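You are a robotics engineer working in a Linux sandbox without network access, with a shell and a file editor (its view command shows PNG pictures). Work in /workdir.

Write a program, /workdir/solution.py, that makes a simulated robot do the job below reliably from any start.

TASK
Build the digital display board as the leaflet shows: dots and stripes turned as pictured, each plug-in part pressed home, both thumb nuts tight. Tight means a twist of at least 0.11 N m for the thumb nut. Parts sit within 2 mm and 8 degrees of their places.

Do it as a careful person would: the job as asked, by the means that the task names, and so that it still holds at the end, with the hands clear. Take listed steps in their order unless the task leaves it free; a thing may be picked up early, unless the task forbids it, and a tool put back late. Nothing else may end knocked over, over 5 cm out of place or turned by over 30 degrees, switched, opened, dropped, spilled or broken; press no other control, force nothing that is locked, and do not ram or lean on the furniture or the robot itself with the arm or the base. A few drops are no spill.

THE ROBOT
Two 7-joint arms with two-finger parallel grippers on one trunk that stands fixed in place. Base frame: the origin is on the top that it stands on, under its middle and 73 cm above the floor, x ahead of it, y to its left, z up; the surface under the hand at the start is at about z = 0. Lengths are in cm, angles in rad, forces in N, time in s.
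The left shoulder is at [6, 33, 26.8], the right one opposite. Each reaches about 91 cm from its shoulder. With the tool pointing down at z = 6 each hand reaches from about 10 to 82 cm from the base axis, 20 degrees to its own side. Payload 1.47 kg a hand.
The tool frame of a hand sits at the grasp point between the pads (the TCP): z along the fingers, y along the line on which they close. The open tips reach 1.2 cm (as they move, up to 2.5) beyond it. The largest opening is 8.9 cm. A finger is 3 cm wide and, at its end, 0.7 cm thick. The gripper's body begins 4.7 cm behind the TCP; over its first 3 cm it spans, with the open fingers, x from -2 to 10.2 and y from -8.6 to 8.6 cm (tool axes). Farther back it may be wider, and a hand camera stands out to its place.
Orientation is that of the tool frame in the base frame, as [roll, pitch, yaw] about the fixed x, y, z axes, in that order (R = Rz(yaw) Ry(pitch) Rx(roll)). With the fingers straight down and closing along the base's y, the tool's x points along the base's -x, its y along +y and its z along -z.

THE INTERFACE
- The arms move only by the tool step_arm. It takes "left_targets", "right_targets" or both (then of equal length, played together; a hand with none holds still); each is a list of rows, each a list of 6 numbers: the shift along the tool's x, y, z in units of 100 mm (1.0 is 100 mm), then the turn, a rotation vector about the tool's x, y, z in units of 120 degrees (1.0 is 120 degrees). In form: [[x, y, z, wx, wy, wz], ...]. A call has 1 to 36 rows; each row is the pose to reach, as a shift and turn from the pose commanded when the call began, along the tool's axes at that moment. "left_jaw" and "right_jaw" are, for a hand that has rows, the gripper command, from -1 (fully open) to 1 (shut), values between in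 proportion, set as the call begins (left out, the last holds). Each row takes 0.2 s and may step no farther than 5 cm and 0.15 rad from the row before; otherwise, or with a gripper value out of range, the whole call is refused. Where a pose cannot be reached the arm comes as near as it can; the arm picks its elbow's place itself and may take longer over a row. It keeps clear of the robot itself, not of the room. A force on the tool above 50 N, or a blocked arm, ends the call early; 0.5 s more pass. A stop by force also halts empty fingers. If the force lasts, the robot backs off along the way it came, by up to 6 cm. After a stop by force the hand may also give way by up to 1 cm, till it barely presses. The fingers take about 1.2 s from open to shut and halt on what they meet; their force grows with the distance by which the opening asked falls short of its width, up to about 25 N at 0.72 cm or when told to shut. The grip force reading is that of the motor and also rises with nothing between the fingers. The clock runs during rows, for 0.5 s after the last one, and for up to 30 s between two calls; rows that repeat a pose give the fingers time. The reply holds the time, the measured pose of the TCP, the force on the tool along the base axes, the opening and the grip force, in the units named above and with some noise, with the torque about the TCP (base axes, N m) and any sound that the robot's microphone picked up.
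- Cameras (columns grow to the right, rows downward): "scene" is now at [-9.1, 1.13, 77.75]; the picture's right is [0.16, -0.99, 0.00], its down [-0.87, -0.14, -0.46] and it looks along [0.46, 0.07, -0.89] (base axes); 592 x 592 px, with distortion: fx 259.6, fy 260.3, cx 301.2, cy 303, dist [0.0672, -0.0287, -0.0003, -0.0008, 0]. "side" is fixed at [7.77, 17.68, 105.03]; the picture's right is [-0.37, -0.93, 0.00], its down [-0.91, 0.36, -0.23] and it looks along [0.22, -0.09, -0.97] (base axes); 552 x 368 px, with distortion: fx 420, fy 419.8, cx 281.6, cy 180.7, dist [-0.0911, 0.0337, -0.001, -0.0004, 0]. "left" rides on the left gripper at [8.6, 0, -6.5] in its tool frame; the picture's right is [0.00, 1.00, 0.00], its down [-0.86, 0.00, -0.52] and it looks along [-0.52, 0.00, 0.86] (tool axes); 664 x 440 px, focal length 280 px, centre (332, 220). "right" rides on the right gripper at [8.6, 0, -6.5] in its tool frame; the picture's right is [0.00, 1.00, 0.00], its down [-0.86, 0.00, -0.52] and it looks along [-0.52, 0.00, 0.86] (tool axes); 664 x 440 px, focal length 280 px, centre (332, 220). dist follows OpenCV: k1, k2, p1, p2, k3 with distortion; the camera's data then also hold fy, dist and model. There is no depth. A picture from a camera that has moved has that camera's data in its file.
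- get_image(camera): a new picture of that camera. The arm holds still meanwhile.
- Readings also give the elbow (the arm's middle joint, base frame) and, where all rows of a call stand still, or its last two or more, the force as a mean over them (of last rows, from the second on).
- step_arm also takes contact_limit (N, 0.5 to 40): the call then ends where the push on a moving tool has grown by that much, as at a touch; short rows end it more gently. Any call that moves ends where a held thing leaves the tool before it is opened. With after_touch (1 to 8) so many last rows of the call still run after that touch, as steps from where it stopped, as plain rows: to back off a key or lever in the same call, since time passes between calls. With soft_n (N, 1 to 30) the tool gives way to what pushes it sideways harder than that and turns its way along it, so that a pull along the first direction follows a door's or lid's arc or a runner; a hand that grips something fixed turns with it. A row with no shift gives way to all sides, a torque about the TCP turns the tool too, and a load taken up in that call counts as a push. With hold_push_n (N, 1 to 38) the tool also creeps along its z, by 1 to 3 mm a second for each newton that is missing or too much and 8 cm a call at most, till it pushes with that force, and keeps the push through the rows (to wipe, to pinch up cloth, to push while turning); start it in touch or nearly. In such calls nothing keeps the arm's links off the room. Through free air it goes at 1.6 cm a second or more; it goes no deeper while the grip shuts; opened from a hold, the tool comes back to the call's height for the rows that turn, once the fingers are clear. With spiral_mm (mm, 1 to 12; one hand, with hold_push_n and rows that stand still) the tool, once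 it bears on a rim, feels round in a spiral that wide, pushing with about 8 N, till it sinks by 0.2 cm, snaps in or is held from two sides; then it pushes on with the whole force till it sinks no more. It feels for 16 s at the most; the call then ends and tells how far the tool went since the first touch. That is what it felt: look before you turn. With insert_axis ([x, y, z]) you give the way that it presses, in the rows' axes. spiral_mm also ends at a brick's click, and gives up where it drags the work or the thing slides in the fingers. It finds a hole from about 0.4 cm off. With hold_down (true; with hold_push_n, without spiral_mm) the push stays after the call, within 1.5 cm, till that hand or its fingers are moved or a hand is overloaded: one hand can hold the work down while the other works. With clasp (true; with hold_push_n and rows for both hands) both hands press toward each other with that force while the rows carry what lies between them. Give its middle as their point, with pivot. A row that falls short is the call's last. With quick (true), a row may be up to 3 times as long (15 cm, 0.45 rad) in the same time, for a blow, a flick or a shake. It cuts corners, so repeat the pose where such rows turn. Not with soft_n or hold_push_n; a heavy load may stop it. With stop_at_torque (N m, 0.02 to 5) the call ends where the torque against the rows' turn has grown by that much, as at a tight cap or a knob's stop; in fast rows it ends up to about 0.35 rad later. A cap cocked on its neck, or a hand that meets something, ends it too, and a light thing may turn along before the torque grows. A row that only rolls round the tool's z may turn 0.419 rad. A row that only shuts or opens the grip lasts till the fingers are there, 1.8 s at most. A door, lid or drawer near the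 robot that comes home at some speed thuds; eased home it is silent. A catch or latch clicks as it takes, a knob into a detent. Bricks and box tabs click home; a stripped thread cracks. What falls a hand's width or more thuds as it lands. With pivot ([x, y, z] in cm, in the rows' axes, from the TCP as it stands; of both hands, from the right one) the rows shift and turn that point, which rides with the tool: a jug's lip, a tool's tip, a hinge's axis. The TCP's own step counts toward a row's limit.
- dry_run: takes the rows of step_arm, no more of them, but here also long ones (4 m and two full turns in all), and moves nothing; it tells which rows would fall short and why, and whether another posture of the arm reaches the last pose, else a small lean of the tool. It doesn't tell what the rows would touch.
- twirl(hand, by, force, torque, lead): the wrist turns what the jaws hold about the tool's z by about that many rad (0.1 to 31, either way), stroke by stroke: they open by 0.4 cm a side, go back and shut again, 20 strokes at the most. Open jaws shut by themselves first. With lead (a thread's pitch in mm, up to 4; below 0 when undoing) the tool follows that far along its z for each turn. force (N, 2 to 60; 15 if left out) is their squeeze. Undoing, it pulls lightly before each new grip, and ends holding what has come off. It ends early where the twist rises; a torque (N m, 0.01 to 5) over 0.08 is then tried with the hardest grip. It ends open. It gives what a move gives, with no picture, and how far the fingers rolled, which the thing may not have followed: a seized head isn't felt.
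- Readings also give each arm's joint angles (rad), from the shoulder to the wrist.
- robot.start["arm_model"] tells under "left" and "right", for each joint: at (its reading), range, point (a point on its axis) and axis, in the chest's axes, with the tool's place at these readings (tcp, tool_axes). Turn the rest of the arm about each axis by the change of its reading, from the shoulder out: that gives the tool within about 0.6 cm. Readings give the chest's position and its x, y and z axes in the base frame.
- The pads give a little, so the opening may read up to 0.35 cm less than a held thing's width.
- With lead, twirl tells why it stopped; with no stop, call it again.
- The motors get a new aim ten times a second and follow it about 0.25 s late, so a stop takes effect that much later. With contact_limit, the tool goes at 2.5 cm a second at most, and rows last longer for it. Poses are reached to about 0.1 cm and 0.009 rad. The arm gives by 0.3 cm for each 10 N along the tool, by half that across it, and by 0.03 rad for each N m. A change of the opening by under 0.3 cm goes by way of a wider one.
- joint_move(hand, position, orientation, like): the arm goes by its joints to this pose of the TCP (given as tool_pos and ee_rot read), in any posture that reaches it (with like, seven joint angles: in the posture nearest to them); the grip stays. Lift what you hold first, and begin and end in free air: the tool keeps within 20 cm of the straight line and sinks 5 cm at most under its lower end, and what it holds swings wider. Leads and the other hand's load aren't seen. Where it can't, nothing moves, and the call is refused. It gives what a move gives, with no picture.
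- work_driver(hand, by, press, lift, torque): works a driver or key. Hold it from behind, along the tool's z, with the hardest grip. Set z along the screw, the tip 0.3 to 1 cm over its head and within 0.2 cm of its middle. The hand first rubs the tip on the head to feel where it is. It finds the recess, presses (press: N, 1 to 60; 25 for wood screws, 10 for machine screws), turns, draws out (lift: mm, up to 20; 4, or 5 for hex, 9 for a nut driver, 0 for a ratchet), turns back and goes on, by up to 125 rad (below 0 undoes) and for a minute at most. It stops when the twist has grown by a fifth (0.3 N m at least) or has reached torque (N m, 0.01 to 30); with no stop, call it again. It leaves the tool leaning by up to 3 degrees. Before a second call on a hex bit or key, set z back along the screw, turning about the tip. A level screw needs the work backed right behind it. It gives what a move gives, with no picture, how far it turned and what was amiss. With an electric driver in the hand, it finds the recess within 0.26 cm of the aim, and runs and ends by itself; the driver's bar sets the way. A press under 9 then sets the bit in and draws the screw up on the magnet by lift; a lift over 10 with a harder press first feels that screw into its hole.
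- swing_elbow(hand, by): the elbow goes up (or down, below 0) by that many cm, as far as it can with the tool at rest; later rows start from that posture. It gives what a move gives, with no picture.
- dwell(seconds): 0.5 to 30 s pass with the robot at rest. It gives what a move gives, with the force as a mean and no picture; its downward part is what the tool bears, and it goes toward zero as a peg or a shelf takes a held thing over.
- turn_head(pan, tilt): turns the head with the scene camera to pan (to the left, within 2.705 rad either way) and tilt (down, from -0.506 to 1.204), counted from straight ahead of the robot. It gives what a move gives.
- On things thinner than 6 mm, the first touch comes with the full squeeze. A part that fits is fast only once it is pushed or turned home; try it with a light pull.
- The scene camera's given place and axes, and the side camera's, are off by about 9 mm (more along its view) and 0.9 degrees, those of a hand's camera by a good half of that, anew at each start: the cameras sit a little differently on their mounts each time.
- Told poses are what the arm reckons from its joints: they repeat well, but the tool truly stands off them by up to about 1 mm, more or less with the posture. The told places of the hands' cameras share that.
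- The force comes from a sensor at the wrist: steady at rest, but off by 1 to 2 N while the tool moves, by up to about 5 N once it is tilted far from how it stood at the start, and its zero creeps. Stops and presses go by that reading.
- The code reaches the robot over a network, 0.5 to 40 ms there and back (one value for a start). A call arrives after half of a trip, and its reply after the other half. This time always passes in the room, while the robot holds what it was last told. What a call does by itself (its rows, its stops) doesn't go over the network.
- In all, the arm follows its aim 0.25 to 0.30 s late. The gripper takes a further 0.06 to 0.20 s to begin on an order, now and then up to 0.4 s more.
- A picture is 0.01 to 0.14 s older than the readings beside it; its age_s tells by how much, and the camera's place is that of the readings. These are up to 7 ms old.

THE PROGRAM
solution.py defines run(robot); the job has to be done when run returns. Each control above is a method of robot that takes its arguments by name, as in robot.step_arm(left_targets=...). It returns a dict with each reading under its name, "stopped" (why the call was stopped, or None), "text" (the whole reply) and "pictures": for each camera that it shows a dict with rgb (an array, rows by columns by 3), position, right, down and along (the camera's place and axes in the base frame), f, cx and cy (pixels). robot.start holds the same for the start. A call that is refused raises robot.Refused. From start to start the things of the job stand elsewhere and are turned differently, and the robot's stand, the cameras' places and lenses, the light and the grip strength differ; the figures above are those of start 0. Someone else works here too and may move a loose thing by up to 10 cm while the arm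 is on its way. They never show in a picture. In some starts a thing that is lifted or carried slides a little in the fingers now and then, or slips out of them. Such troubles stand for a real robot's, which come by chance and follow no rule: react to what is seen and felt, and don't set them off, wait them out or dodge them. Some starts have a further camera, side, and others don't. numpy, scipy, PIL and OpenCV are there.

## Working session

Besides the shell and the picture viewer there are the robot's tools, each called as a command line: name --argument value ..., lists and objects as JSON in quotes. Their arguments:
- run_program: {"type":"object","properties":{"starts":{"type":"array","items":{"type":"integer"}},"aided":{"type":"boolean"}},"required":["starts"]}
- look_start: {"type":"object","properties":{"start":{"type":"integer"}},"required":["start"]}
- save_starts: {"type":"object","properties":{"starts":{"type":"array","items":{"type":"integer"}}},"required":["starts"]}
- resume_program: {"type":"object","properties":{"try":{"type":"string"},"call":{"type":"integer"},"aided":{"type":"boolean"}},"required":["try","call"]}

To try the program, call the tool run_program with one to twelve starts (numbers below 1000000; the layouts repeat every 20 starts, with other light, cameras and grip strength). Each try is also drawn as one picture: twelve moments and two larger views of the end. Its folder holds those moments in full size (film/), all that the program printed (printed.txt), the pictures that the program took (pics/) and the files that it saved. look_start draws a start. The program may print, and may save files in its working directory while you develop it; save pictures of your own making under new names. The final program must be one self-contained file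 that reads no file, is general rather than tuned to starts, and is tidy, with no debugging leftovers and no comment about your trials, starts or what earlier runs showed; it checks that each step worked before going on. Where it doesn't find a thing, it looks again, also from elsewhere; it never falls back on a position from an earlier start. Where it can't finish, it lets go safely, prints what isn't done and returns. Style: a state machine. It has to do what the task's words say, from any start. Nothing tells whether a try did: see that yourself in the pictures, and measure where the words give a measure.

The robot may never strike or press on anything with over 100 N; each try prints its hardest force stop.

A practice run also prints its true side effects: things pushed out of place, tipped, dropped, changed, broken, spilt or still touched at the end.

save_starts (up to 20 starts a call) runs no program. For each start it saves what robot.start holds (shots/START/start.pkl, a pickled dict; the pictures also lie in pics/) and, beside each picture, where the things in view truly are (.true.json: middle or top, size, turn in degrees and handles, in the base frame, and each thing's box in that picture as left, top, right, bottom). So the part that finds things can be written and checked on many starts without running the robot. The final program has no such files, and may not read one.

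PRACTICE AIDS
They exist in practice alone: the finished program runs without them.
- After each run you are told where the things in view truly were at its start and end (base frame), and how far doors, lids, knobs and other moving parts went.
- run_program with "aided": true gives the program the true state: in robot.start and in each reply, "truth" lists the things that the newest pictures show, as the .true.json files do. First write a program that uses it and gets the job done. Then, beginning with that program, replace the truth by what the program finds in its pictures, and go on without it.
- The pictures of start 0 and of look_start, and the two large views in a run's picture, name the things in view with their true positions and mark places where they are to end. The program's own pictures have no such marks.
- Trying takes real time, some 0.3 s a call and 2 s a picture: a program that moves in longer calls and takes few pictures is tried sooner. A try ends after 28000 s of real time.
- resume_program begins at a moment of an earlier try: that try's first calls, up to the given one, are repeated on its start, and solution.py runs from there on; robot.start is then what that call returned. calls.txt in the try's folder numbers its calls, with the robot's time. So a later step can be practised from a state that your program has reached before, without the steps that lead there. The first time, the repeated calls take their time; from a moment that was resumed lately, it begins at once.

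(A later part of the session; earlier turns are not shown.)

```bash
cd /workdir; cat src/j_grasp.py src/b_kin.py
```

```text
# ----------------------------------------------------------------------------
# Choosing how to hold a part
# ----------------------------------------------------------------------------

WIDE_GAP, TIGHT_GAP = 0.45, 0.22
REGRASP, FAIR_COST, MOST_COST = 3.0, 7.5, 12.0
BARE = Relief([])


def finger_points(width, gap):
    """Points over the room that the fingers take up while they shut on a width from a gap on each side."""
    back = np.array([0.2, 0.55, 0.9, 1.3, 1.8, 2.4, 3.0])
    plate = [(x, 0) for x in np.linspace(-1.4, 1.4, 11)] + [(x, z) for x in (-1.58, 1.58) for z in back]
    rib = [(x, z) for x in (-0.8, 0, 0.8) for z in (1.1, 1.9, 2.8)]
    link = [(x, z) for x in (-2, 0, 2) for z in (4.0, 5.2)]
    layers = [(plate, y) for y in np.linspace(0.04, gap + 0.62, 4)] + [(rib, gap + 1), (rib, gap + 1.32), (link, 0.3), (link, gap + 1.6)]
    return np.float32([(x, side * (width / 2 + y), fingertip(width) - z) for outline, y in layers for x, z in outline for side in (-1, 1)])


def way_out(T):
    """The direction nearest to straight up in which open fingers at T slide off what is between them."""
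    return unit(Z - T[2, 1] * T[:3, 1])


def awkwardness(R):
    """What it costs to work with the tool's axes so (... x 3 x 3); infinite if the hand would lie on the table."""
    lean, tilt = np.degrees(np.arctan2(R[..., 2, 0], -R[..., 2, 2])), np.degrees(np.arcsin(np.abs(R[..., 2, 1]).clip(0, 1)))
    cost = np.where(lean > 0, lean / 62, lean / 36) ** 2 + (tilt / 22) ** 2
    return np.where((lean > -39) & (lean < 72) & (tilt < 46), cost, np.inf)


def crowding(R, places, width, gap, relief, room=None):
    """What it costs that the hand comes near things, with the tool's axes R and the TCP at each of the places."""
    places = np.float32(places)
    cost = np.full(len(places), np.inf)
    balls = HAND_BALLS[:-HAND_TIPS]
    if room and hand_gap(room, pose(places.mean(0), R)) < 0:
        return cost
    fingers = finger_points(width, gap) @ np.float32(R.T)
    lowest = fingers[np.argsort(fingers[:, 2])[:100:6]]
    if abs(R[2, 1]) > 0.1:
        fingers = np.vstack([fingers] + [fingers[::3] + np.float32(lift * way_out(R)) for lift in (0.6, 1.5)])
    left = np.flatnonzero(places[:, 2] + lowest[0, 2] > 0)
    for points in (lowest, fingers):
        points = places[left, None] + points
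        cells = relief.cells(points)
        tops = relief.over(cells, 0.1)
        clear = (points[..., 2] - tops).min(1)
        free_of = (points[..., 2] - tops - 0.07 * (tops > 0)).min(1) > 0
        left, points, cells, clear = (values[free_of] for values in (left, points, cells, clear))
    near = sum(weight * ((points[..., 2] - relief.over(cells, margin)).min(1) < 0) for margin, weight in ((0.2, 1.0), (0.3, 0.6), (0.5, 0.3)))
    body = relief.under_balls(places[left, None] + balls[:, :3] @ R.T, balls[:, 3]).min(1)
    cost[left] = np.where(body > 0.25, near + 4 * np.maximum(0, 0.2 - clear) + 0.8 * np.maximum(0, 1.3 - body), np.inf)
    return cost


class Grip:
    """One way of turning the hand to a part, with all the places for the pads on it that hold it."""

    def __init__(self, kind, closing, approach, width, face, area):
        self.width = width
        self.axes = np.array([np.cross(closing, approach), closing, approach]).T
        aside, deep = np.stack(np.meshgrid(np.arange(-2.2, 2.21, 0.2), np.arange(-1.5, 2.3, 0.1))).reshape(2, -1, 1)
        inside, behind = 1.48 - np.abs(face @ self.axes[:, 0] - aside), deep - 0.12 - face @ approach
        covered = (inside > 0) & (behind > 0) & (inside + behind > 0.15)
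        held = area * covered.mean(1)
        keep = (held > min(0.1, 0.4 * area)) & (behind.min(1) < 0.7)
        covered, aside, deep, held = covered[keep] / covered[keep].sum(1, keepdims=True), aside[keep], deep[keep], held[keep]
        self.places = kind.middle + aside * self.axes[:, 0] + (deep - fingertip(width)) * approach
        self.patches = covered @ face
        self.spans = np.sqrt(np.maximum(covered @ np.sum(face ** 2, 1) - np.sum(self.patches ** 2, 1), 0)) + 0.12
        self.costs = 4 * np.exp(-held / min(0.45, 0.6 * area)) + 0.5 * np.exp(-held / 1.5) + 0.25 * np.abs(aside[:, 0])

    def tool(self, i):
        return pose(self.places[i], self.axes)

    def leverage(self, T):
        """What it costs that a push from above, with the part at T, turns it in the fingers."""
        return (np.linalg.norm(self.patches @ T[:2, :3].T, axis=1) / self.spans) ** 2


def grips_for(kind, roll):
    """All the ways to turn the hand to a part; those across a round one start from `roll` degrees."""
    def spots(half):
        n = max(3, min(round(half / 0.04), 24))
        return (np.arange(n) + 0.5) * 2 * half / n - half

    grips = []
    for turn in range(0, 360 // kind.spins, 15 if kind.round else 90):
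        R = rot(Z, turn + roll)
        width, breadth = np.abs(R[:2, :2].T) @ kind.size[:2] if not kind.round else (kind.size[0], 0.35)
        face = np.array([a * R[:, 1] + z * Z for a in ([0] if kind.round else spots(breadth / 2)) for z in spots(kind.half[2])])
        if width < FULL_OPENING - 2:
            grips += [(R[:, 0], rot(R[:, 0], lean) @ -Z, width, face, breadth * kind.size[2]) for lean in np.arange(0, 360, 7.5)]
    if kind.name == "cell":
        face = np.array([(x, y, 0) for x in spots(1) for y in spots(1) if x * x + y * y < 1])
        grips.append((Z, -Y, kind.size[2], face, np.pi))
    grips += [(-closing, *rest) for closing, *rest in grips if kind.spins == 2]
    if kind.name == "pane":
        return [grip for grip in grips if grip[1][2] < -0.999]
    return grips


def released(poses, cost=0.0):
    """Where a part may be let go so as to end at the poses, and what each of these costs."""
    drops = (0.03, 0.3, 0.6)
    return np.array([shifted(T, drop * Z) for drop in drops for T in poses]), cost + np.repeat([0, 0.9, 1.45], len(poses))


@dataclass
class Move:
    """An arm takes a part from one pose to another with the tool at `hold` in the part's frame."""

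    cost: float
    arm: Arm
    hold: np.ndarray
    width: float
    gap: float
    start: np.ndarray
    goal: np.ndarray
    seats: bool = False


class Planner:
    """Finds the next move for a loose part."""

    def __init__(self, rig, table, part, relief=None):
        self.rig, self.table, self.kind = rig, table, part.kind
        self.relief = relief or table.relief(without=[part])
        self.pose, self.roll = part.pose, 0.0
        if self.kind.round and abs(part.pose[2, 2]) < 0.97:
            self.roll = wrap(heading(part.pose[2, :2]) - 90, 15)
            if not self.kind.pins:
                self.pose, self.roll = part.pose @ self.kind.turned(rot(Z, self.roll)), 0.0
        self.starts = np.array([self.pose @ T for T in self.kind.same])
        self.ways = grips_for(self.kind, self.roll)
        self.axes = np.array([[np.cross(closing, approach), closing, approach] for closing, approach, *_ in self.ways]).transpose(0, 2, 1)
        self._grips = {}

    def grip(self, i):
        if i not in self._grips:
            self._grips[i] = Grip(self.kind, *self.ways[i])
        return self._grips[i]

    def _end(self, grip, poses, costs, relief, gaps, among):
        """For one end of a move: (pose, gap) of each way to stand there, and the costs of these for each place of the pads."""
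        ends = [(k, gap) for k in np.flatnonzero(costs < costs.min() + 1.5) for gap in gaps]
        rows = np.full((len(ends), len(among)), np.inf)
        for row, (k, gap) in zip(rows, ends):
            row[among] = costs[k] + (gap < gaps[0]) + crowding(poses[k][:3, :3] @ grip.axes, apply(poses[k], grip.places[among]), grip.width,
                                                               gap, relief, None if relief is BARE else self.rig.room)
        return [(poses[k], gap) for k, gap in ends], rows

    def best_move(self, starts, goals, extras=0.0, arms=(None,), limit=MOST_COST, reliefs=(None, None), pushed=False):
        """The cheapest move from one of the starts to one of the goals, or None. Without arms, reach is left out."""
        picks, puts = (awkwardness(np.array(poses)[None, :, :3, :3] @ self.axes[:, None]) for poses in (starts, goals))
        puts = puts + extras
        bounds = picks.min(1) + puts.min(1)
        best = None
        for i in np.argsort(bounds):
            if bounds[i] + 0.8 > limit:
                break
            grip = self.grip(i)
            among = grip.costs + bounds[i] < limit
            if not among.any():
                continue
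            first, first_costs = self._end(grip, starts, picks[i], reliefs[0] or self.relief, (WIDE_GAP, TIGHT_GAP), among)
            first_costs += grip.costs
            among = first_costs.min(0) + puts[i].min() < limit
            if not among.any():
                continue
            last, last_costs = self._end(grip, goals, puts[i], reliefs[1] or self.relief, (TIGHT_GAP,), among)
            last_costs += [grip.leverage(T) * (1 if pushed else 0.1) for T, _ in last]
            for arm in arms:
                move = self._reached(arm, grip, (first, last), (first_costs.copy(), last_costs.copy()), reliefs, limit)
                if move:
                    best, limit = move, move.cost - (0.5 if arm else 0.2)
        return best

    def _reached(self, arm, grip, ends, costs, reliefs, limit):
        """The cheapest move with this grip that the arm can make. Reach is worked out only where it may matter."""
        checked = set(), set()
        while True:
            total = costs[0].min(0) + costs[1].min(0) + (0.4 if arm and arm is not self.rig.busy else 0)
            j = total.argmin()
            if total[j] >= limit:
                return None
            rows = [cost[:, j].argmin() for cost in costs]
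            pending = [side for side in (0, 1) if arm and reliefs[side] is not BARE and rows[side] not in checked[side]]
            if not pending:
                (start, gap), (goal, _) = ends[0][rows[0]], ends[1][rows[1]]
                return Move(total[j], arm, grip.tool(j), grip.width, gap, start, goal)
            side = pending[0]
            T = ends[side][rows[side]][0]
            alike = [k for k, (other, _) in enumerate(ends[side]) if np.array_equal(other, T)]
            checked[side].update(alike)
            costs[side][alike] += 0.35 * max(0, arm.reach_cost(T @ grip.tool(j)) - 0.8)

    def seat_goals(self, seat):
        """The poses at which the part may be let go at its seat, and what each costs."""
        T = self.table.board @ seat.place
        lifts = [0] + [seat.drop] * bool(seat.drop)
        return [shifted(T, lift * Z) @ same for lift in lifts for same in self.kind.same], np.repeat(2.0 * (np.array(lifts) > 0), len(self.kind.same))

    def to_seat(self, seat, arms, limit=MOST_COST):
        move = self.best_move(self.starts, *self.seat_goals(seat), arms, limit, pushed=True)
        return move and replace(move, seats=True)

    def rests(self):
        """The firm ways to lie at the origin of a table: for each the poses that are alike, and what its wobble costs."""
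        rolls = self.kind.round and self.kind.pins
        for rest, firmness in zip(self.kind.rests, self.kind.firmness):
            if firmness > 0.2:
                turns = range(0, 360 // self.kind.spins, 15) if rolls and abs(rest[2, 2]) < 0.1 else [0]
                for turn in turns:
                    yield [rest @ self.kind.turned(rot(Z, turn - self.roll)) @ T for T in self.kind.same], 0.3 / firmness

    def prospects(self, seat):
        """For each firm rest on a bare table: the cost of all the moves from there to the seat, and the first of them."""
        rests = list(self.rests())
        moves = [self.best_move(poses, *self.seat_goals(seat), reliefs=(BARE, None), pushed=True) for poses, _ in rests]
        costs = [move.cost + wobble if move else np.inf for move, (_, wobble) in zip(moves, rests)]
        for _ in range(2 * (len(rests) < 20 and any(moves))):
            goals, extras = (np.concatenate(values) for values in zip(*[released(poses, cost) for (poses, _), cost in zip(rests, costs)]))
            for i, (poses, wobble) in enumerate(rests):
                move = self.best_move(poses, goals, extras, limit=min(costs[i] - REGRASP - wobble - 0.1, 3 * MOST_COST), reliefs=(BARE, BARE))
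                if move:
                    moves[i], costs[i] = move, move.cost + REGRASP + wobble
        return [(poses, cost, move) for (poses, _), cost, move in zip(rests, costs, moves) if move]

    def free_spots(self, count=6):
        """Bare places on the table with room for a hand, the roomiest and nearest first."""
        board = self.table.board[:3, 3]
        spots = PLAN[::3, ::3].reshape(-1, 3)
        spots = spots[(spots[:, 0] > 13) & (spots[:, 0] < board[0] + 12) & (np.abs(spots[:, 1] - board[1]) < 42)]
        room = sum(self.relief.at(spots, margin) == 0 for margin in (3, 4, 5, 7)) * (self.relief.at(spots, 3) == 0)
        worth = room + np.minimum(self.rig.room.distance(spots + 2 * Z), 16) / 3
        worth -= (np.linalg.norm(spots - self.pose[:3, 3], axis=1) + np.abs(spots[:, 1] - board[1])) / 20
        worth[room == 0] = -np.inf
        chosen = []
        while len(chosen) < count and np.isfinite(worth.max()):
            chosen.append(spots[worth.argmax()])
            worth[np.linalg.norm(spots - chosen[-1], axis=1) < 9] = -np.inf
        return chosen

    def strain(self, T, width, arms, gap=WIDE_GAP):
        """What it costs the best of the arms to have its tool at T."""
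        cost = awkwardness(T[:3, :3])
        cost += crowding(T[:3, :3], [T[:3, 3]], width, gap, self.relief, self.rig.room)[0] if np.isfinite(cost) else 0
        return cost + 0.35 * min(arm.reach_cost(T) for arm in arms) if np.isfinite(cost) else np.inf

    def _placed(self, move, following):
        """A move with its goal put on the best bare spot, or None. It costs more if the following move can't start there."""
        flipped = replace(move, hold=move.hold @ pose(R=rot(Z, 180)))
        moves = [move] + [flipped] * bool(self.strain(move.start @ flipped.hold, move.width, [move.arm], move.gap) < 3)
        fallback = None
        for spot in self.free_spots():
            options = []
            for T in (pose(spot, rot(Z, turn)) for turn in range(0, 360, 30)):
                costs = [self.strain(T @ move.goal @ move.hold, move.width, [move.arm], TIGHT_GAP) for move in moves]
                if np.isfinite(min(costs)):
                    then = self.strain(T @ following.start @ following.hold, following.width, self.rig.arms.values()) if following else 0
                    options.append((then, min(costs), replace(moves[np.argmin(costs)], goal=T @ move.goal)))
            if options:
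                then, _, best = min(options, key=lambda option: min(option[0], 99) + option[1])
                if np.isfinite(then):
                    return best
                if not fallback and np.linalg.norm((best.goal - best.start)[:2, 3]) > 9:
                    fallback = replace(best, cost=best.cost + REGRASP)
        return fallback

    def to_table(self, prospects, arms, limit=np.inf):
        """The best move to a bare spot, with the cost of the moves that follow it."""
        best = None
        for poses, later, following in sorted(prospects, key=lambda prospect: prospect[1]):
            move = self.best_move(self.starts, *released(poses), arms, min(MOST_COST, limit - REGRASP - later), (None, BARE))
            move = move and self._placed(replace(move, cost=move.cost + REGRASP + later), following)
            if move and move.cost < limit:
                best, limit = move, move.cost - 0.5
        return best

    def next_move(self, seat, arms, fair=FAIR_COST):
        """The move to the seat, or else one that turns or shifts the part first; None if there is neither."""
        direct = self.to_seat(seat, arms)
        if direct and direct.cost < fair:
            return direct
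        return self.to_table(self.prospects(seat), arms, direct.cost + 2 if direct else np.inf) or direct

    def aside(self, arms):
        """A move that takes the part out of the way."""
        return self.to_table([(poses, wobble, None) for poses, wobble in self.rests()], arms)

    def drag(self, arms):
        """A move in which shut fingertips bear on the part and draw it toward the open, or None."""
        skin, corners = (apply(self.pose, points) for points in (self.kind.shape.skin(0.3)[0], self.kind.body.corners))
        crest = corners[corners[:, 2] > corners[:, 2].max() - 0.05].mean(0)
        options = []
        for way in (rot(Z, turn) @ X for turn in range(0, 360, 15)):
            rolls = self.kind.round and abs(self.pose[2, 2]) < 0.3 and abs(self.pose[:3, 2] @ way) < 0.95
            shift = (1 if rolls else 3) * way
            if all((self.relief.at(skin + t * shift, -0.1) < skin[:, 2] + 0.15).all() for t in (0.3, 0.6, 1)):
                hemmed = sum(np.mean(self.relief.at(skin + shift, margin) > corners[:, 2].min() + 0.2) for margin in (0.5, 1, 2, 3))
                hemmed -= min(self.rig.room.distance(crest + shift), 16) / 4
                for side, ahead in product(range(0, 360, 15), (0, 0.3)):
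                    T = pose(crest + ahead * way + fingertip(0) * Z, downward(side))
                    cost = crowding(T[:3, :3], T[:3, 3] + [0 * shift, shift], 0, 0, self.relief, self.rig.room).sum()
                    options.append((cost + 4 * hemmed + 2 * ahead, T, shift))
        for cost, T, shift in sorted(options, key=lambda option: option[0])[:40]:
            arm = min(arms, key=lambda arm: arm.reach_cost(T, shifted(T, shift)))
            if np.isfinite(cost + arm.reach_cost(T, shifted(T, shift))):
                return Move(cost, arm, inv(self.pose) @ T, 0, 0, self.pose, shifted(self.pose, shift))
        return None

    def carry_on(self, move, seat):
        """The move with a new goal that suits the way the part now sits in the hand, or None.

        The goal is the seat; without one, a bare spot or the place that the part came from.
        """
        if seat:
            goals, extras = self.seat_goals(seat)
        else:
            rests = [(T, wobble) for poses, wobble in self.rests() for T in poses] + [(self.kind.rests[0], 9)]
            rest = min(rests, key=lambda rest: rest[1] + awkwardness((rest[0] @ move.hold)[:3, :3]))[0]
            goals = [move.start] + [pose(spot, rot(Z, turn)) @ rest for spot in self.free_spots(2) for turn in range(0, 360, 45)]
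            extras = np.r_[-9 if self.kind.name in HOMES else 9, np.zeros(len(goals) - 1)]
        costs = [extra + self.strain(shifted(T @ move.hold, 0.15 * Z), move.width, [move.arm], TIGHT_GAP) for T, extra in zip(goals, extras)]
        return replace(move, goal=goals[np.argmin(costs)], seats=bool(seat)) if np.isfinite(min(costs)) else None

# ----------------------------------------------------------------------------
# Arm kinematics
# ----------------------------------------------------------------------------


class Chain:
    """One arm's joints, from the model that the robot tells."""

    def __init__(self, model, chest):
        self.at = np.array(model["at"])
        self.low, self.high = np.array(model["range"]).T
        self.points = np.array(model["point"]) + chest
        self.axes = unit(model["axis"])
        self.tool = pose(np.array(model["tcp"]) + chest, Rotation.from_matrix(np.array(model["tool_axes"]).T).as_matrix())
        self.shoulder = self.points[0]
        self.sense = np.sign(self.axes[0, 2])
        self.balls = self._balls()

    def _balls(self):
        """Spheres round the links: (joint that carries it, centre at the model's readings, radius)."""
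        upright = self.frames(np.zeros((1, 7)))[0]
        outline = [(1, 0, 0, 6, 6), (1, 0, 9, 4, 6), (2, 0, 18, 0, 6), (2, 5.2, 29.3, 3, 6), (3, 5.2, 29.3, 6.5, 5),
                   (3, -2.5, 31, 5, 5), (3, -2.5, 39, 2, 5), (4, -2.5, 47, 0, 5), (4, -2.5, 55, 3, 5),
                   (4, -2.5, 63.5, 4, 5), (5, -10, 63.5, 0, 5), (5, -10, 70, 0, 4.5)]
        return [(j, apply(inv(upright[j]), self.shoulder + [x, s * y, z]), r)
                for j, x, z, y, r in outline for s in ((1, -1) if y else (1,))]

    def frames(self, q):
        """For postures q (n x 7), how each link has moved from the model's readings."""
        out = np.empty((len(q), 7, 4, 4))
        T = np.eye(4)
        for j in range(7):
            K = np.cross(np.eye(3), self.axes[j])
            a = (q[:, j] - self.at[j])[:, None, None]
            step = np.tile(np.eye(4), (len(q), 1, 1))
            step[:, :3, :3] += np.sin(a) * K + (1 - np.cos(a)) * (K @ K)
            step[:, :3, 3] = self.points[j] - step[:, :3, :3] @ self.points[j]
            out[:, j] = T = T @ step
        return out

    def tool_at(self, q):
        return self.frames(np.atleast_2d(q))[:, 6] @ self.tool

    def spheres(self, q):
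        """Centres (n x k x 3) and radii (k) of the spheres round the links."""
        F = self.frames(np.atleast_2d(q))
        centres = np.stack([F[:, j, :3, :3] @ c + F[:, j, :3, 3] for j, c, _ in self.balls], 1)
        return centres, np.array([r for _, _, r in self.balls])

    def solve(self, targets, q, rounds=25):
        """Postures near q (n x 7) that reach the targets (n x 4 x 4), and which of them do."""
        q = np.array(q, float)
        for _ in range(rounds):
            F = self.frames(q)
            T = F[:, 6] @ self.tool
            error = np.hstack([(targets[:, :3, 3] - T[:, :3, 3]) / 30,
                               rotvec(targets[:, :3, :3] @ T[:, :3, :3].transpose(0, 2, 1))])
            size = np.linalg.norm(error, axis=1)
            if size.max() < 3e-4:
                break
            axes = np.einsum("njab,jb->nja", F[:, :, :3, :3], self.axes)
            points = np.einsum("njab,jb->nja", F[:, :, :3, :3], self.points) + F[:, :, :3, 3]
            J = np.concatenate([np.cross(axes, T[:, None, :3, 3] - points) / 30, axes], 2)
            gain = np.linalg.solve(J.transpose(0, 2, 1) @ J + 1e-3 * np.eye(6), error[..., None])
            step = (J @ gain)[..., 0]
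            q += step / np.maximum(1, np.abs(step).max(1, keepdims=True) / 0.5)
            q[:, :6] = np.clip(q[:, :6], self.low[:6], self.high[:6])
        q[:, 6] = wrap(q[:, 6], 2 * np.pi)
        return q, (size < 2e-3) & (self.slack(q) >= 0)

    def slack(self, q):
        """How far the postures are from the nearest joint limit."""
        return np.minimum(q - self.low, self.high - q).min(-1)

    def postures(self, target):
        """Postures that reach the target with the elbow swung to different sides."""
        flange = apply(target, [0, 0, -15]) - self.shoulder
        toward = np.arctan2(flange[1], flange[0])
        bend = np.interp(np.hypot(*flange[:2]), [20, 70], [-0.5, 0.8])
        seeds = [[self.sense * (toward - swing), bend, self.sense * swing, 2.6 - bend, 0, 0.6, 0]
                 for swing in (0, 0.4, -0.4, 0.8, -0.8, 1.3, -1.3)]
        seeds += [[self.sense * toward, bend, 0, 2.6 - bend, roll, 0.3, 0] for roll in (1.2, -1.2, 2.4, -2.4)]
        seeds = np.array(seeds)
        spin = (self.tool_at(seeds)[:, :3, :3].transpose(0, 2, 1) @ target[:3, :3])
        seeds[:, 6] = self.sense * np.arctan2(spin[:, 1, 0] - spin[:, 0, 1], spin[:, 0, 0] + spin[:, 1, 1])
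        q, good = self.solve(np.tile(target, (len(seeds), 1, 1)), seeds)
        return q[good]
```

```bash
cd /workdir; cat src/h_scene.py src/i_parts.py
```

```text
# ----------------------------------------------------------------------------
# Finding the fixtures
# ----------------------------------------------------------------------------

FACING_ROBOT = rot(Z, -90)
PLAN_STEP = 0.5
PLAN = np.stack(np.meshgrid(np.arange(-5, 70, PLAN_STEP), np.arange(-65, 60, PLAN_STEP), [0.0], indexing="ij"), -1)[:, :, 0]


def rough_board(pictures):
    """Where pictures of any camera show a green board with a navy rim, or None."""
    green, navy, bare = np.zeros((3, *PLAN.shape[:2]), np.float32)
    for picture in pictures:
        local = apply(inv(told_pose(picture)), PLAN + 1.3 * Z)
        flat = local[..., :2] / np.maximum(local[..., 2:], 1)
        square = np.sum(flat ** 2, -1, keepdims=True)
        k1, k2 = picture.get("dist", (0, 0))[:2]
        pixels = flat * (1 + k1 * square + k2 * square ** 2) * picture["f"] + [picture["cx"], picture["cy"]]
        pixels = np.where((square < 2.2) & (local[..., 2:] > 1), pixels, -9).astype(np.float32)
        colour = log_colour(np.asarray(picture["rgb"]))
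        a, b = cv2.split(cv2.remap(colour[..., :2] - colour_cast(colour), pixels, None, cv2.INTER_LINEAR))
        green += (a < -0.15) & (b > 0.05)
        navy += (a < -0.08) & (b < -0.15)
        bare += (a > 0.13) & (b > 0.18)

    def within(layer, length, width):
        size = int(length / PLAN_STEP) | 1, int(width / PLAN_STEP) | 1
        return cv2.boxFilter(layer, -1, size, normalize=False, borderType=cv2.BORDER_CONSTANT) * PLAN_STEP ** 2

    score = (2 * within(green, 19, 12) - within(green, 29, 20) + 2 * (within(navy, 24, 14) - within(navy, 17, 10))
             - within(bare, 22, 12))
    return pose(PLAN.reshape(-1, 3)[score.argmax()], FACING_ROBOT) if score.max() > 25 else None


def evidence(views, paint, z):
    """For each point of the plan at the height z, how much better the paint explains it than what is known so far."""
    total, count = np.zeros((2, *PLAN.shape[:2]), np.float32)
    for view in views:
        at = view.offsets(view.project(PLAN + z * Z))
        bins = view.bins.ravel()[at]
        weight = (bins != BLIND) * (20 / np.linalg.norm(PLAN - view.eye[:3, 3], axis=2)) ** 4
        total += weight * (view.ground.ravel()[at] - COSTS[look_of(paint, 1), bins])
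        count += weight
    return total / (count + 0.05)


def seek(views, shape, headings=range(0, 360, 5)):
    """Where a large thing stands on the table, and the share of its edges that are found there."""
    points, areas, paints = shape.skin(0.5)
    low = (areas[:, 2] > 0) & (points[:, 2] < 4)
    layers = {layer: evidence(views, *layer) for layer in set(zip(paints[low], np.round(points[low, 2] + 0.01)))}
    half = int(np.linalg.norm(points[low], axis=1).max() / PLAN_STEP) + 6
    starts = []
    for degrees in headings:
        cells = np.round(points @ rot(Z, degrees)[:2].T / PLAN_STEP).astype(int) + half
        score = 0
        for (paint, z), layer in layers.items():
            stencil = np.zeros((2 * half + 1, 2 * half + 1), np.float32)
            chosen = low & (paints == paint) & (np.round(points[:, 2] + 0.01) == z)
            np.add.at(stencil, tuple(cells[chosen].T), areas[chosen, 2])
            stencil -= 0.8 * cv2.GaussianBlur(stencil, (0, 0), 3)
            score = score + cv2.filter2D(layer, -1, stencil, borderType=cv2.BORDER_CONSTANT)
        starts.append((score.max(), pose(PLAN.reshape(-1, 3)[score.argmax()], rot(Z, degrees))))
    fits = []
    for _ in range(2):
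        if starts:
            T = max(starts, key=lambda start: start[0])[1]
            starts = [start for start in starts if angle_between(start[1][:3, 0], T[:3, 0]) > 45]
            near = sorted(views, key=lambda view: -view.sees(apply(T, points[low][::7])).sum())[:5]
            T = climb(lambda poses: likeness(near, shape, poses, 0.6)[0], T, T[:3, 3], level(0.5, 0.04), 6, 60)
            fits.append(snug(near, shape, T, level(0.3, 0.02), (5, 3, 2, 1.5)))
    return max(fits, key=lambda fit: fit[1])

# ----------------------------------------------------------------------------
# Finding the parts
# ----------------------------------------------------------------------------

SMALL_KINDS = [kind for kind in KINDS.values() if kind.name != "pane"]
PART_PAINTS = {PAINTS.index(paint) for kind in SMALL_KINDS for solid in kind.body.solids for paint in solid.paints}
PART_COSTS = COSTS[[look_of(paint, upward) for paint in PART_PAINTS for upward in (0, 1)]].min(0)
POSSIBLE, BELIEVABLE, SURE = 0.4, 0.7, 1.2


@dataclass(eq=False)
class Part:
    """A part as the pictures show it: `score` tells of its colours, `match` of those per pixel, `share` of its edges."""

    kind: Kind
    pose: np.ndarray
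    leaning: bool = False
    score: float = 0.0
    match: float = 0.0
    share: float = 0.0
    inspected: bool = False

    middle = property(lambda self: apply(self.pose, self.kind.middle))
    thing = property(lambda self: (self.kind.shape, self.pose))
    belief = property(lambda self: self.match * self.share * (2 if self.kind.name == "cell" and self.share > 0.4 else 1))
    merit = property(lambda self: self.score * (0.5 + self.share) * (0.9 if self.leaning else 1.05 if self.pose[2, 2] > 0.99 else 1))

    def telling_sides(self):
        """For a part on its side, the headings of the faces that tell which way round it lies."""
        if abs(self.pose[2, 2]) > 0.7 or not self.kind.pins or (self.kind.spins > 1 and not self.kind.round):
            return []
        return [heading(self.pose[:3, 2]) + 180 * end for end in range(1 + self.kind.round)]

    def overlaps(self, other):
        points = apply(inv(other.pose) @ self.pose, self.kind.body.skin(0.3)[0])
        return np.mean(other.kind.body.distance(points) < -0.05) > 0.1 or np.linalg.norm(self.middle - other.middle) < 0.4


def misfit(part, place):
    """How far a part's middle is from where it would be at a place, and by how many degrees it is turned from it."""
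    kind = part.kind
    turn = min(np.linalg.norm(rotvec((inv(place @ T) @ part.pose)[:3, :3])) for T in kind.same)
    if kind.name == "buzzer" or kind.spins > 2:
        turn = min(turn, np.radians(min(angle_between((place @ T)[:3, 2], part.pose[:3, 2]) for T in kind.same)))
    return part.middle - apply(place, kind.middle), np.degrees(turn)


class Relief:
    """The height of the things on the table, on a fine grid."""

    STEP, UNIT, CORNER, SIZE = 0.1, 0.025, np.array([-8.0, -68.0]), np.array([800, 1300])

    def __init__(self, things, under=None):
        self.heights = np.zeros(self.SIZE, np.uint8) if under is None else under.heights.copy()
        self.widened = {0: self.heights}
        for shape, T in things:
            for solid in shape.solids:
                if not solid.flat:
                    self._add(apply(T, solid.corners), solid.normals @ T[:3, :3].T, solid.offsets, T[:3, 3])

    def _add(self, corners, normals, offsets, origin):
        cells = (corners[:, :2] - self.CORNER) / self.STEP
        low, high = np.maximum(np.floor(cells.min(0)), 0).astype(int), np.minimum(np.ceil(cells.max(0)) + 1, self.SIZE).astype(int)
        if (high <= low).any():
            return
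        mask = np.zeros(high - low, np.uint8)
        cv2.fillConvexPoly(mask, cv2.convexHull(np.round((cells - low)[:, ::-1] * 8).astype(np.int32)), 1, shift=3)
        places = (np.argwhere(mask) + low) * self.STEP + self.CORNER
        up = normals[:, 2] > 0.2
        tops = (((offsets + normals @ origin)[up] - places @ normals[up, :2].T) / normals[up, 2]).min(1)
        window = self.heights[low[0]:high[0], low[1]:high[1]]
        window[mask > 0] = np.maximum(window[mask > 0], np.round(np.minimum(tops, corners[:, 2].max()) / self.UNIT).clip(0, 255))

    def cells(self, points):
        i, j = (np.clip((points[..., k] - self.CORNER[k]) / self.STEP + 0.5, 0, self.SIZE[k] - 1).astype(np.int32) for k in (0, 1))
        return i * np.int32(self.SIZE[1]) + j

    def over(self, cells, margin):
        """The greatest height within the margin round each cell; the least for a margin below 0."""
        n = round(margin / self.STEP)
        if n not in self.widened:
            brush = cv2.getStructuringElement(cv2.MORPH_ELLIPSE if abs(n) < 7 else cv2.MORPH_RECT, (2 * abs(n) + 1,) * 2)
            self.widened[n] = (cv2.dilate if n > 0 else cv2.erode)(self.heights, brush)
        return self.widened[n].ravel()[cells] * np.float32(self.UNIT)

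    def at(self, points, margin=0.0):
        return self.over(self.cells(points), margin)

    def under_balls(self, centres, radii):
        """How far each of the spheres (... x k x 3) is above the things."""
        cells = self.cells(centres)
        return np.stack([centres[..., k, 2] - np.maximum(self.over(cells[..., k], np.ceil(1.2 * r) / 2) + r, self.over(cells[..., k], np.ceil(r)) + 0.7 * r)
                         for k, r in enumerate(radii)], -1)


def best_views(views, point, radius, count):
    """The views that show the most of what lies round the point."""
    ring = point + np.c_[circle(0, 0, radius, 8), np.zeros(8)]
    worth = np.array([view.sees(ring).mean() ** 2 / np.sum((view.eye[:3, 3] - point) ** 2) for view in views])
    return [views[i] for i in np.argsort(-worth)[:count] if worth[i] >= 0.15 * worth.max()]


def around(things, point, radius):
    return [(shape, T) for shape, T in things if shape.distance(apply(inv(T), point)) < radius]


def lying_poses(kind, rest, point):
    """Poses of a part in one of its rests, round about a point of the surface that bears it."""
    upright = abs(rest[2, 2]) > 0.99
    turns = [0] if kind.round and upright else np.arange(0, 360 if not upright or kind.spins == 1 else 180, 20 if kind.body.radius < 1.6 else 15)
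    steps = np.linspace(-0.5, 0.5, 3 if kind.body.radius < 1.3 else 5) * kind.body.radius
    poses = np.repeat([pose(point, rot(Z, turn)) @ rest for turn in turns], len(steps) ** 2, 0)
    poses[:, :2, 3] += np.tile([(x, y) for x in steps for y in steps], (len(turns), 1))
    return poses


def lookalikes(kind, T, leaning):
    """The poses in which the part's body fills the same room as at T; unless it leans, only those that rest as T does."""
    turns = range(0, 360 // kind.spins, 15 if kind.round else 180)
    spins = pose(), pose(R=rot(Z, 180))
    flips = [np.eye(3), rot(np.cross(T[2, :3], Z) + 1e-6 * X, 180) @ rot(Z, 180) if kind.round else rot(X, 180)][:2 - kind.flips]
    poses = np.array([T @ kind.turned(flip @ rot(Z, turn)) for turn in turns for flip in flips])
    if leaning:
        return poses
    rolls = kind.round and abs(T[2, 2]) < 0.1
    return poses[[rolls or any(other[2, :3] @ (T @ spin)[2, :3] > 0.98 for spin in spins) for other in poses]]


def play_of(kind, T, leaning, shift, turn):
    """How a part may move from T: a round one that lies on its side may also roll."""
    if leaning:
        return free(shift, turn)
    rolls = kind.round and kind.pins and abs(T[2, 2]) < 0.1
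    return np.vstack([level(shift, turn), np.r_[0, 0, 0, turn * T[:3, 2]]])[:3 + bool(rolls)]


def dot_shows(views, kind, T):
    """How plainly a part's dot shows near where the pose T has it, from 0 to about 5."""
    views = [view for view in views if unit(view.eye[:3, 3] - T[:3, 3]) @ T[:3, 2] > 0.3]
    if not kind.dotted or not views:
        return 0.0
    body, spot = kind.solids[0], kind.solids[-1]
    points = spot.corners.mean(0) + 0.05 * np.stack(np.meshgrid(*[np.arange(-6, 7)] * 2, [0]), -1)[:, :, 0]
    face, paint = (COSTS[look_of(PAINTS.index(solid.paints[-2]), 0.5)] for solid in (body, spot))
    colours = [view.colours.ravel()[view.offsets(view.project(apply(T, points)))] for view in views]
    gains = [(face[bins] - paint[bins]) * (kind.body.distance(points - 0.1 * Z) < 0) for bins in colours]
    return max(0.0, *[cv2.blur(gain, (4, 4)).max() for gain in gains])


def turned_round(views, kind, T):
    """Whether the views show the part's dot at the other end than the pose T has it."""
    return dot_shows(views, kind, T @ kind.turned(rot(Z, 180))) > dot_shows(views, kind, T) + 1


def weighed(views, kind, T, leaning, share):
    (score,), (area,) = likeness(views, kind.shape, T, min(0.07 * max(1, kind.body.radius / 3), 0.2), shaded=True)
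    return Part(kind, T, leaning, score, score / (area + 1), share)


def fitted(views, kind, T, leaning, others):
    """The part that fits the pictures best near the pose T, either resting as in T or leaning on something."""
    play = play_of(kind, T, leaning, 0.2, 0.25 / max(kind.body.radius, 2))
    step = 0.2 * max(1, kind.body.radius / 4)
    T = climb(lambda poses: likeness(views, kind.body, poses, step)[0], T, apply(T, kind.middle), play, 7 if leaning else 4, 64 if leaning else 40)
    T = snug(views, kind.body, T, play / 2, (3, 2.5), others)[0]
    poses = lookalikes(kind, T, leaning)
    parts = []
    for T in poses[np.argsort(-likeness(views, kind.shape, poses, step / 2.5, shaded=True)[0])[:1 if kind.round else 2]]:
        T, share = snug(views, kind.body, T, play_of(kind, T, leaning, 0.1, 0.1), (2, 1.5), others)
        parts.append(weighed(views, kind, T, leaning, share))
    return max(parts, key=lambda part: part.merit * (1 + 0.1 * dot_shows(views, kind, part.pose)))


def tumbled(views, part):
    """The best of many poses that are turned any way round about a part's middle."""
    moves = np.c_[RANDOM.normal(0, 0.15, (900, 3)), Rotation.random(900, RANDOM).as_rotvec()]
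    poses = nudged(part.pose, part.middle, moves)
    return poses[likeness(views, part.kind.body, poses, 0.25)[0].argmax()]


def recognise(views, kinds, point, relief, others):
    """The parts that may explain the pictures round a point."""
    floors = {round(float(relief.at(point, margin)), 1) for margin in (-0.8, 0, 0.8)}
    starts = []
    for kind in kinds:
        for rest in kind.rests:
            for floor in floors:
                poses = lying_poses(kind, rest, np.r_[point[:2], floor])
                scores = likeness(views[:3], kind.body, poses, 0.3 if kind.body.radius < 1.5 else 0.42)[0]
                starts.append((scores.max(), kind, poses[scores.argmax()]))
    starts = sorted(starts, key=lambda start: -start[0])[:5]
    starts = [(kind, T) for score, kind, T in starts if score > 0.6 * starts[0][0]]
    parts = [fitted(views, kind, T, False, others) for kind, T in starts]
    best = max(parts, key=lambda part: part.merit, default=None)
    if best and (around(others, best.middle, best.kind.body.radius + 0.7) or best.share < 0.55 < best.belief):
        parts += [fitted(views, kind, T, True, others) for kind, T in starts[:2]]
        best = max(parts, key=lambda part: part.merit)
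        if 0.25 < best.belief < 1.5:
            parts.append(fitted(views, best.kind, tumbled(views, best), True, others))
    return parts


def plan_round(centre, length, width):
    return centre * [1, 1, 0] + np.stack(np.meshgrid(np.arange(-length, length, 0.25), np.arange(-width, width, 0.25), [0.0], indexing="ij"), -1)[:, :, 0]


class Table:
    """What is known of the things on the table."""

    def __init__(self, board):
        self.fixtures = {BOARD: board}
        self.loose, self.seated = [], {}

    board = property(lambda self: self.fixtures[BOARD])
    parts = property(lambda self: self.loose + [Part(seat.kind, self.board @ place) for seat, place in self.seated.items()])

    def things(self, without=()):
        parts = sorted((part for part in self.parts if part not in without), key=lambda part: part.middle[2])
        return list(self.fixtures.items()) + [part.thing for part in parts]

    def relief(self, without=()):
        return Relief([thing for thing in self.things(without) if thing[0] is not LEAFLET])

    def find_fixtures(self, views):
        for shape, model, headings in ((LEAFLET, LEAFLET, range(-40, 41, 4)), (FOAM, FOAM, range(0, 360, 5)), (RACK, FULL_RACK, range(0, 360, 5))):
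            self.fixtures.pop(shape, None)
            for view in views:
                view.expect(self.things())
            T, share = seek(views, model, headings)
            if share > 0.25:
                self.fixtures[shape] = T
        self.fixtures = dict(sorted(self.fixtures.items(), key=lambda item: item[0] is not LEAFLET))

    def adjust_fixture(self, shape, views):
        """Fit a fixture to new pictures, since each arm and posture has its own small error."""
        T = self.fixtures[shape]
        others = [part.thing for part in self.parts if shape.distance(apply(inv(T), part.middle)) < 2]
        T, share = snug(views, shape, lined_up(views, shape, T, 0.45, others), level(0.08, 0.005), (2, 1.5), others)
        if share > 0.3:
            self.fixtures[shape] = T
        return share

    def follow_fixture(self, shape, views):
        """Find a fixture that has been moved."""
        T = self.fixtures.pop(shape)
        for view in views:
            view.expect(list(self.fixtures.items()))
        found, share = seek(views, shape)
        self.fixtures[shape] = found if share > 0.4 else T
        note("follow", share)
        return share > 0.4

    def map(self, views):
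        """Find all the things anew."""
        self.loose = []
        if self.adjust_fixture(BOARD, best_views(views, self.board[:3, 3], 6, 4)) < 0.3:
            self.follow_fixture(BOARD, views)
        self.find_fixtures(views)
        self.find_at_home(views)
        self.find_missing(views, plan_round(self.board[:3, 3], 30, 48))

    def find_missing(self, views, places):
        self.find_parts(views, places)
        if self.missing():
            self.find_parts(views, places, keen=True)

    def doubtful(self):
        """The parts not yet seen from close by that may be taken for what they are not."""
        def spare(kind):
            return self.count(kind) > sum(seat.kind is kind for seat in SEATS)

        return sorted((part for part in self.loose if not part.inspected and (part.belief < SURE or spare(part.kind))), key=lambda part: part.belief)

    def unseated(self):
        """The small kinds of which parts may still lie about."""
        return [kind for kind in SMALL_KINDS if any(seat.kind is kind and seat not in self.seated for seat in SEATS)]

    def count(self, kind):
        return sum(part.kind is kind and part.belief > SURE for part in self.loose) + sum(seat.kind is kind for seat in self.seated)

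    def missing(self):
        return [kind for kind in SMALL_KINDS if self.count(kind) < sum(seat.kind is kind for seat in SEATS)]

    def _admit(self, part, keen=False):
        """Take a part into the map. If such a part is missing a fair likeness will do, and with `keen` a poor one."""
        if part.kind in self.missing() or part.kind not in SMALL_KINDS:
            credible = part.belief > BELIEVABLE or (keen and (part.belief > POSSIBLE or (part.share > 0.5 and part.match > 0.25)))
        else:
            rivals = [other.belief for other in self.loose if other.kind is part.kind]
            credible = part.belief > SURE and (keen or part.belief > min([2 * SURE] + rivals))
        if not credible or any(part.overlaps(other) for other in self.parts):
            return False
        self.loose.append(part)
        return True

    def _likeliest(self, parts):
        missing = self.missing()
        return max(parts, key=lambda part: part.merit * (1 if part.kind in missing else 0.65))

    def _expect(self, views):
        for view in views:
            view.expect(list(self.fixtures.items()))
            for part in self.parts:
                view.overlook(part.kind.shape.solids, part.pose)

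    def find_at_home(self, views):
        """Look for parts where the rack keeps them."""
        for name, home in HOMES.items():
            kind = KINDS[name]
            if RACK in self.fixtures and not any(part.kind is kind for part in self.parts):
                T = self.fixtures[RACK] @ home
                near = best_views(views, T[:3, 3], kind.body.radius / 2, 4)
                self._expect(near)
                self._admit(fitted(near, kind, T, name != "pane", [(RACK, self.fixtures[RACK])]))

    def find_parts(self, views, places, keen=False):
        """Add the parts that the views show at the places (n x m x 3), wherever the known things leave pixels unexplained."""
        self._expect(views)
        ground = Relief([thing for thing in self.fixtures.items() if thing[0] is not LEAFLET])
        points = places + (ground.at(places)[..., None] + 0.65) * Z
        lookups = []
        for view in views:
            at = view.offsets(view.project(points))
            weight = ~view.blocked.ravel()[at] * (20 / np.linalg.norm(points - view.eye[:3, 3], axis=2)) ** 4
            lookups.append((view, at, weight.astype(np.float32)))
        untried = (STAND.distance(points) > 0.6) & (points[..., 0] > 1)
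        seen = sum(weight for *_, weight in lookups) + 0.1
        for _ in range(4 + places.size // 4000):
            odd = sum(weight * np.clip(view.ground.ravel()[at] - PART_COSTS[view.bins.ravel()[at]], -2, 4) for view, at, weight in lookups)
            odd = cv2.GaussianBlur(odd / seen, (0, 0), 1.3) * untried
            if odd.max() < (0.5 if keen else 1.2):
                break
            point = points.reshape(-1, 3)[odd.argmax()]
            untried &= np.linalg.norm(points - point, axis=2) > 0.8
            kinds = [kind for kind in self.unseated() if kind in self.missing() or not (keen or kind.name == "cell")]
            found = recognise(best_views(views, point, 1.0, 4), kinds, point, ground, around(self.things(), point, 4))
            if found and self._admit(part := self._likeliest(found), keen):
                for view in views:
                    view.overlook(part.kind.shape.solids, part.pose)

    def review(self, views, part, afresh=False):
        """Fit a known part to new pictures; `afresh` also weighs its other rests. Gives None and forgets it if it's gone."""
        self.loose.remove(part)
        self._expect(views)
        others = around(self.things(), part.middle, 2 + part.kind.body.radius)
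        found = [fitted(views, part.kind, part.pose, part.leaning, others)]
        if part.kind in SMALL_KINDS and (afresh or found[0].belief < SURE):
            ground = Relief([thing for thing in self.fixtures.items() if thing[0] is not LEAFLET])
            found += recognise(views, [part.kind] if found[0].belief > 1.5 else self.unseated(), part.middle, ground, others)
            if self._likeliest(found).belief < SURE:
                found += recognise(views, self.missing(), part.middle, ground, others)
        best = self._likeliest(found)
        best.inspected = afresh
        if best.kind.name == "buzzer" and min(best.pose[2, 2], part.pose[2, 2]) > 0.97:  # its pins are hidden
            best.pose = best.pose @ pose(R=rot(Z, heading(part.pose[:3, 0]) - heading(best.pose[:3, 0])))
        note("review", part.kind.name, "->", best.kind.name, best.middle.round(2), f"up {best.pose[2, 2]:.2f} yaw {heading(best.pose[:3, 0]):.0f} m {best.match:.1f} s {best.share:.2f} l {best.leaning:d}",
             "moved", (best.middle - part.middle).round(2))
        return best if self._admit(best, keen=True) else None

    def _sighting(self, views, kind, T, play, others):
        T, share = snug(views, kind.body, T, play, (4, 3, 2, 1.5), others)
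        return weighed(views, kind, T, False, share)

    def track(self, part, T, view, earlier):
        """Where a part is that was last seen at T, from a new view and earlier ones; None if it has moved."""
        self.loose.remove(part)
        self._expect([view])
        others = around(self.things(), part.middle, 2 + part.kind.body.radius)
        self.loose.append(part)
        seen = self._sighting([view], part.kind, T, level(0.12, 0.02), others)
        note("track", (seen.pose - T)[:3, 3].round(2), f"m {seen.match:.1f} s {seen.share:.2f}")
        if seen.match < 0.3 or seen.share < 0.3 or turned_round([view], part.kind, seen.pose):
            return None
        if earlier:
            return snug([view, *earlier], part.kind.body, seen.pose, np.vstack([level(0.05, 0.02), 0.03 * np.eye(6)[2]]), (2, 1.5), others)[0]
        return seen.pose

    def shows(self, views, kind, T):
        """Whether the views show a part of that kind at the pose T."""
        self._expect(views)
        seen = self._sighting(views, kind, T, level(0.06, 0.02), around(self.things(), T[:3, 3], 2 + kind.body.radius))
        note("shows", (seen.pose - T)[:3, 3].round(2), f"m {seen.match:.1f} s {seen.share:.2f}")
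        return seen.match > -0.3 and seen.share > 0.45 and np.linalg.norm((seen.pose - T)[:3, 3]) < 0.18
```

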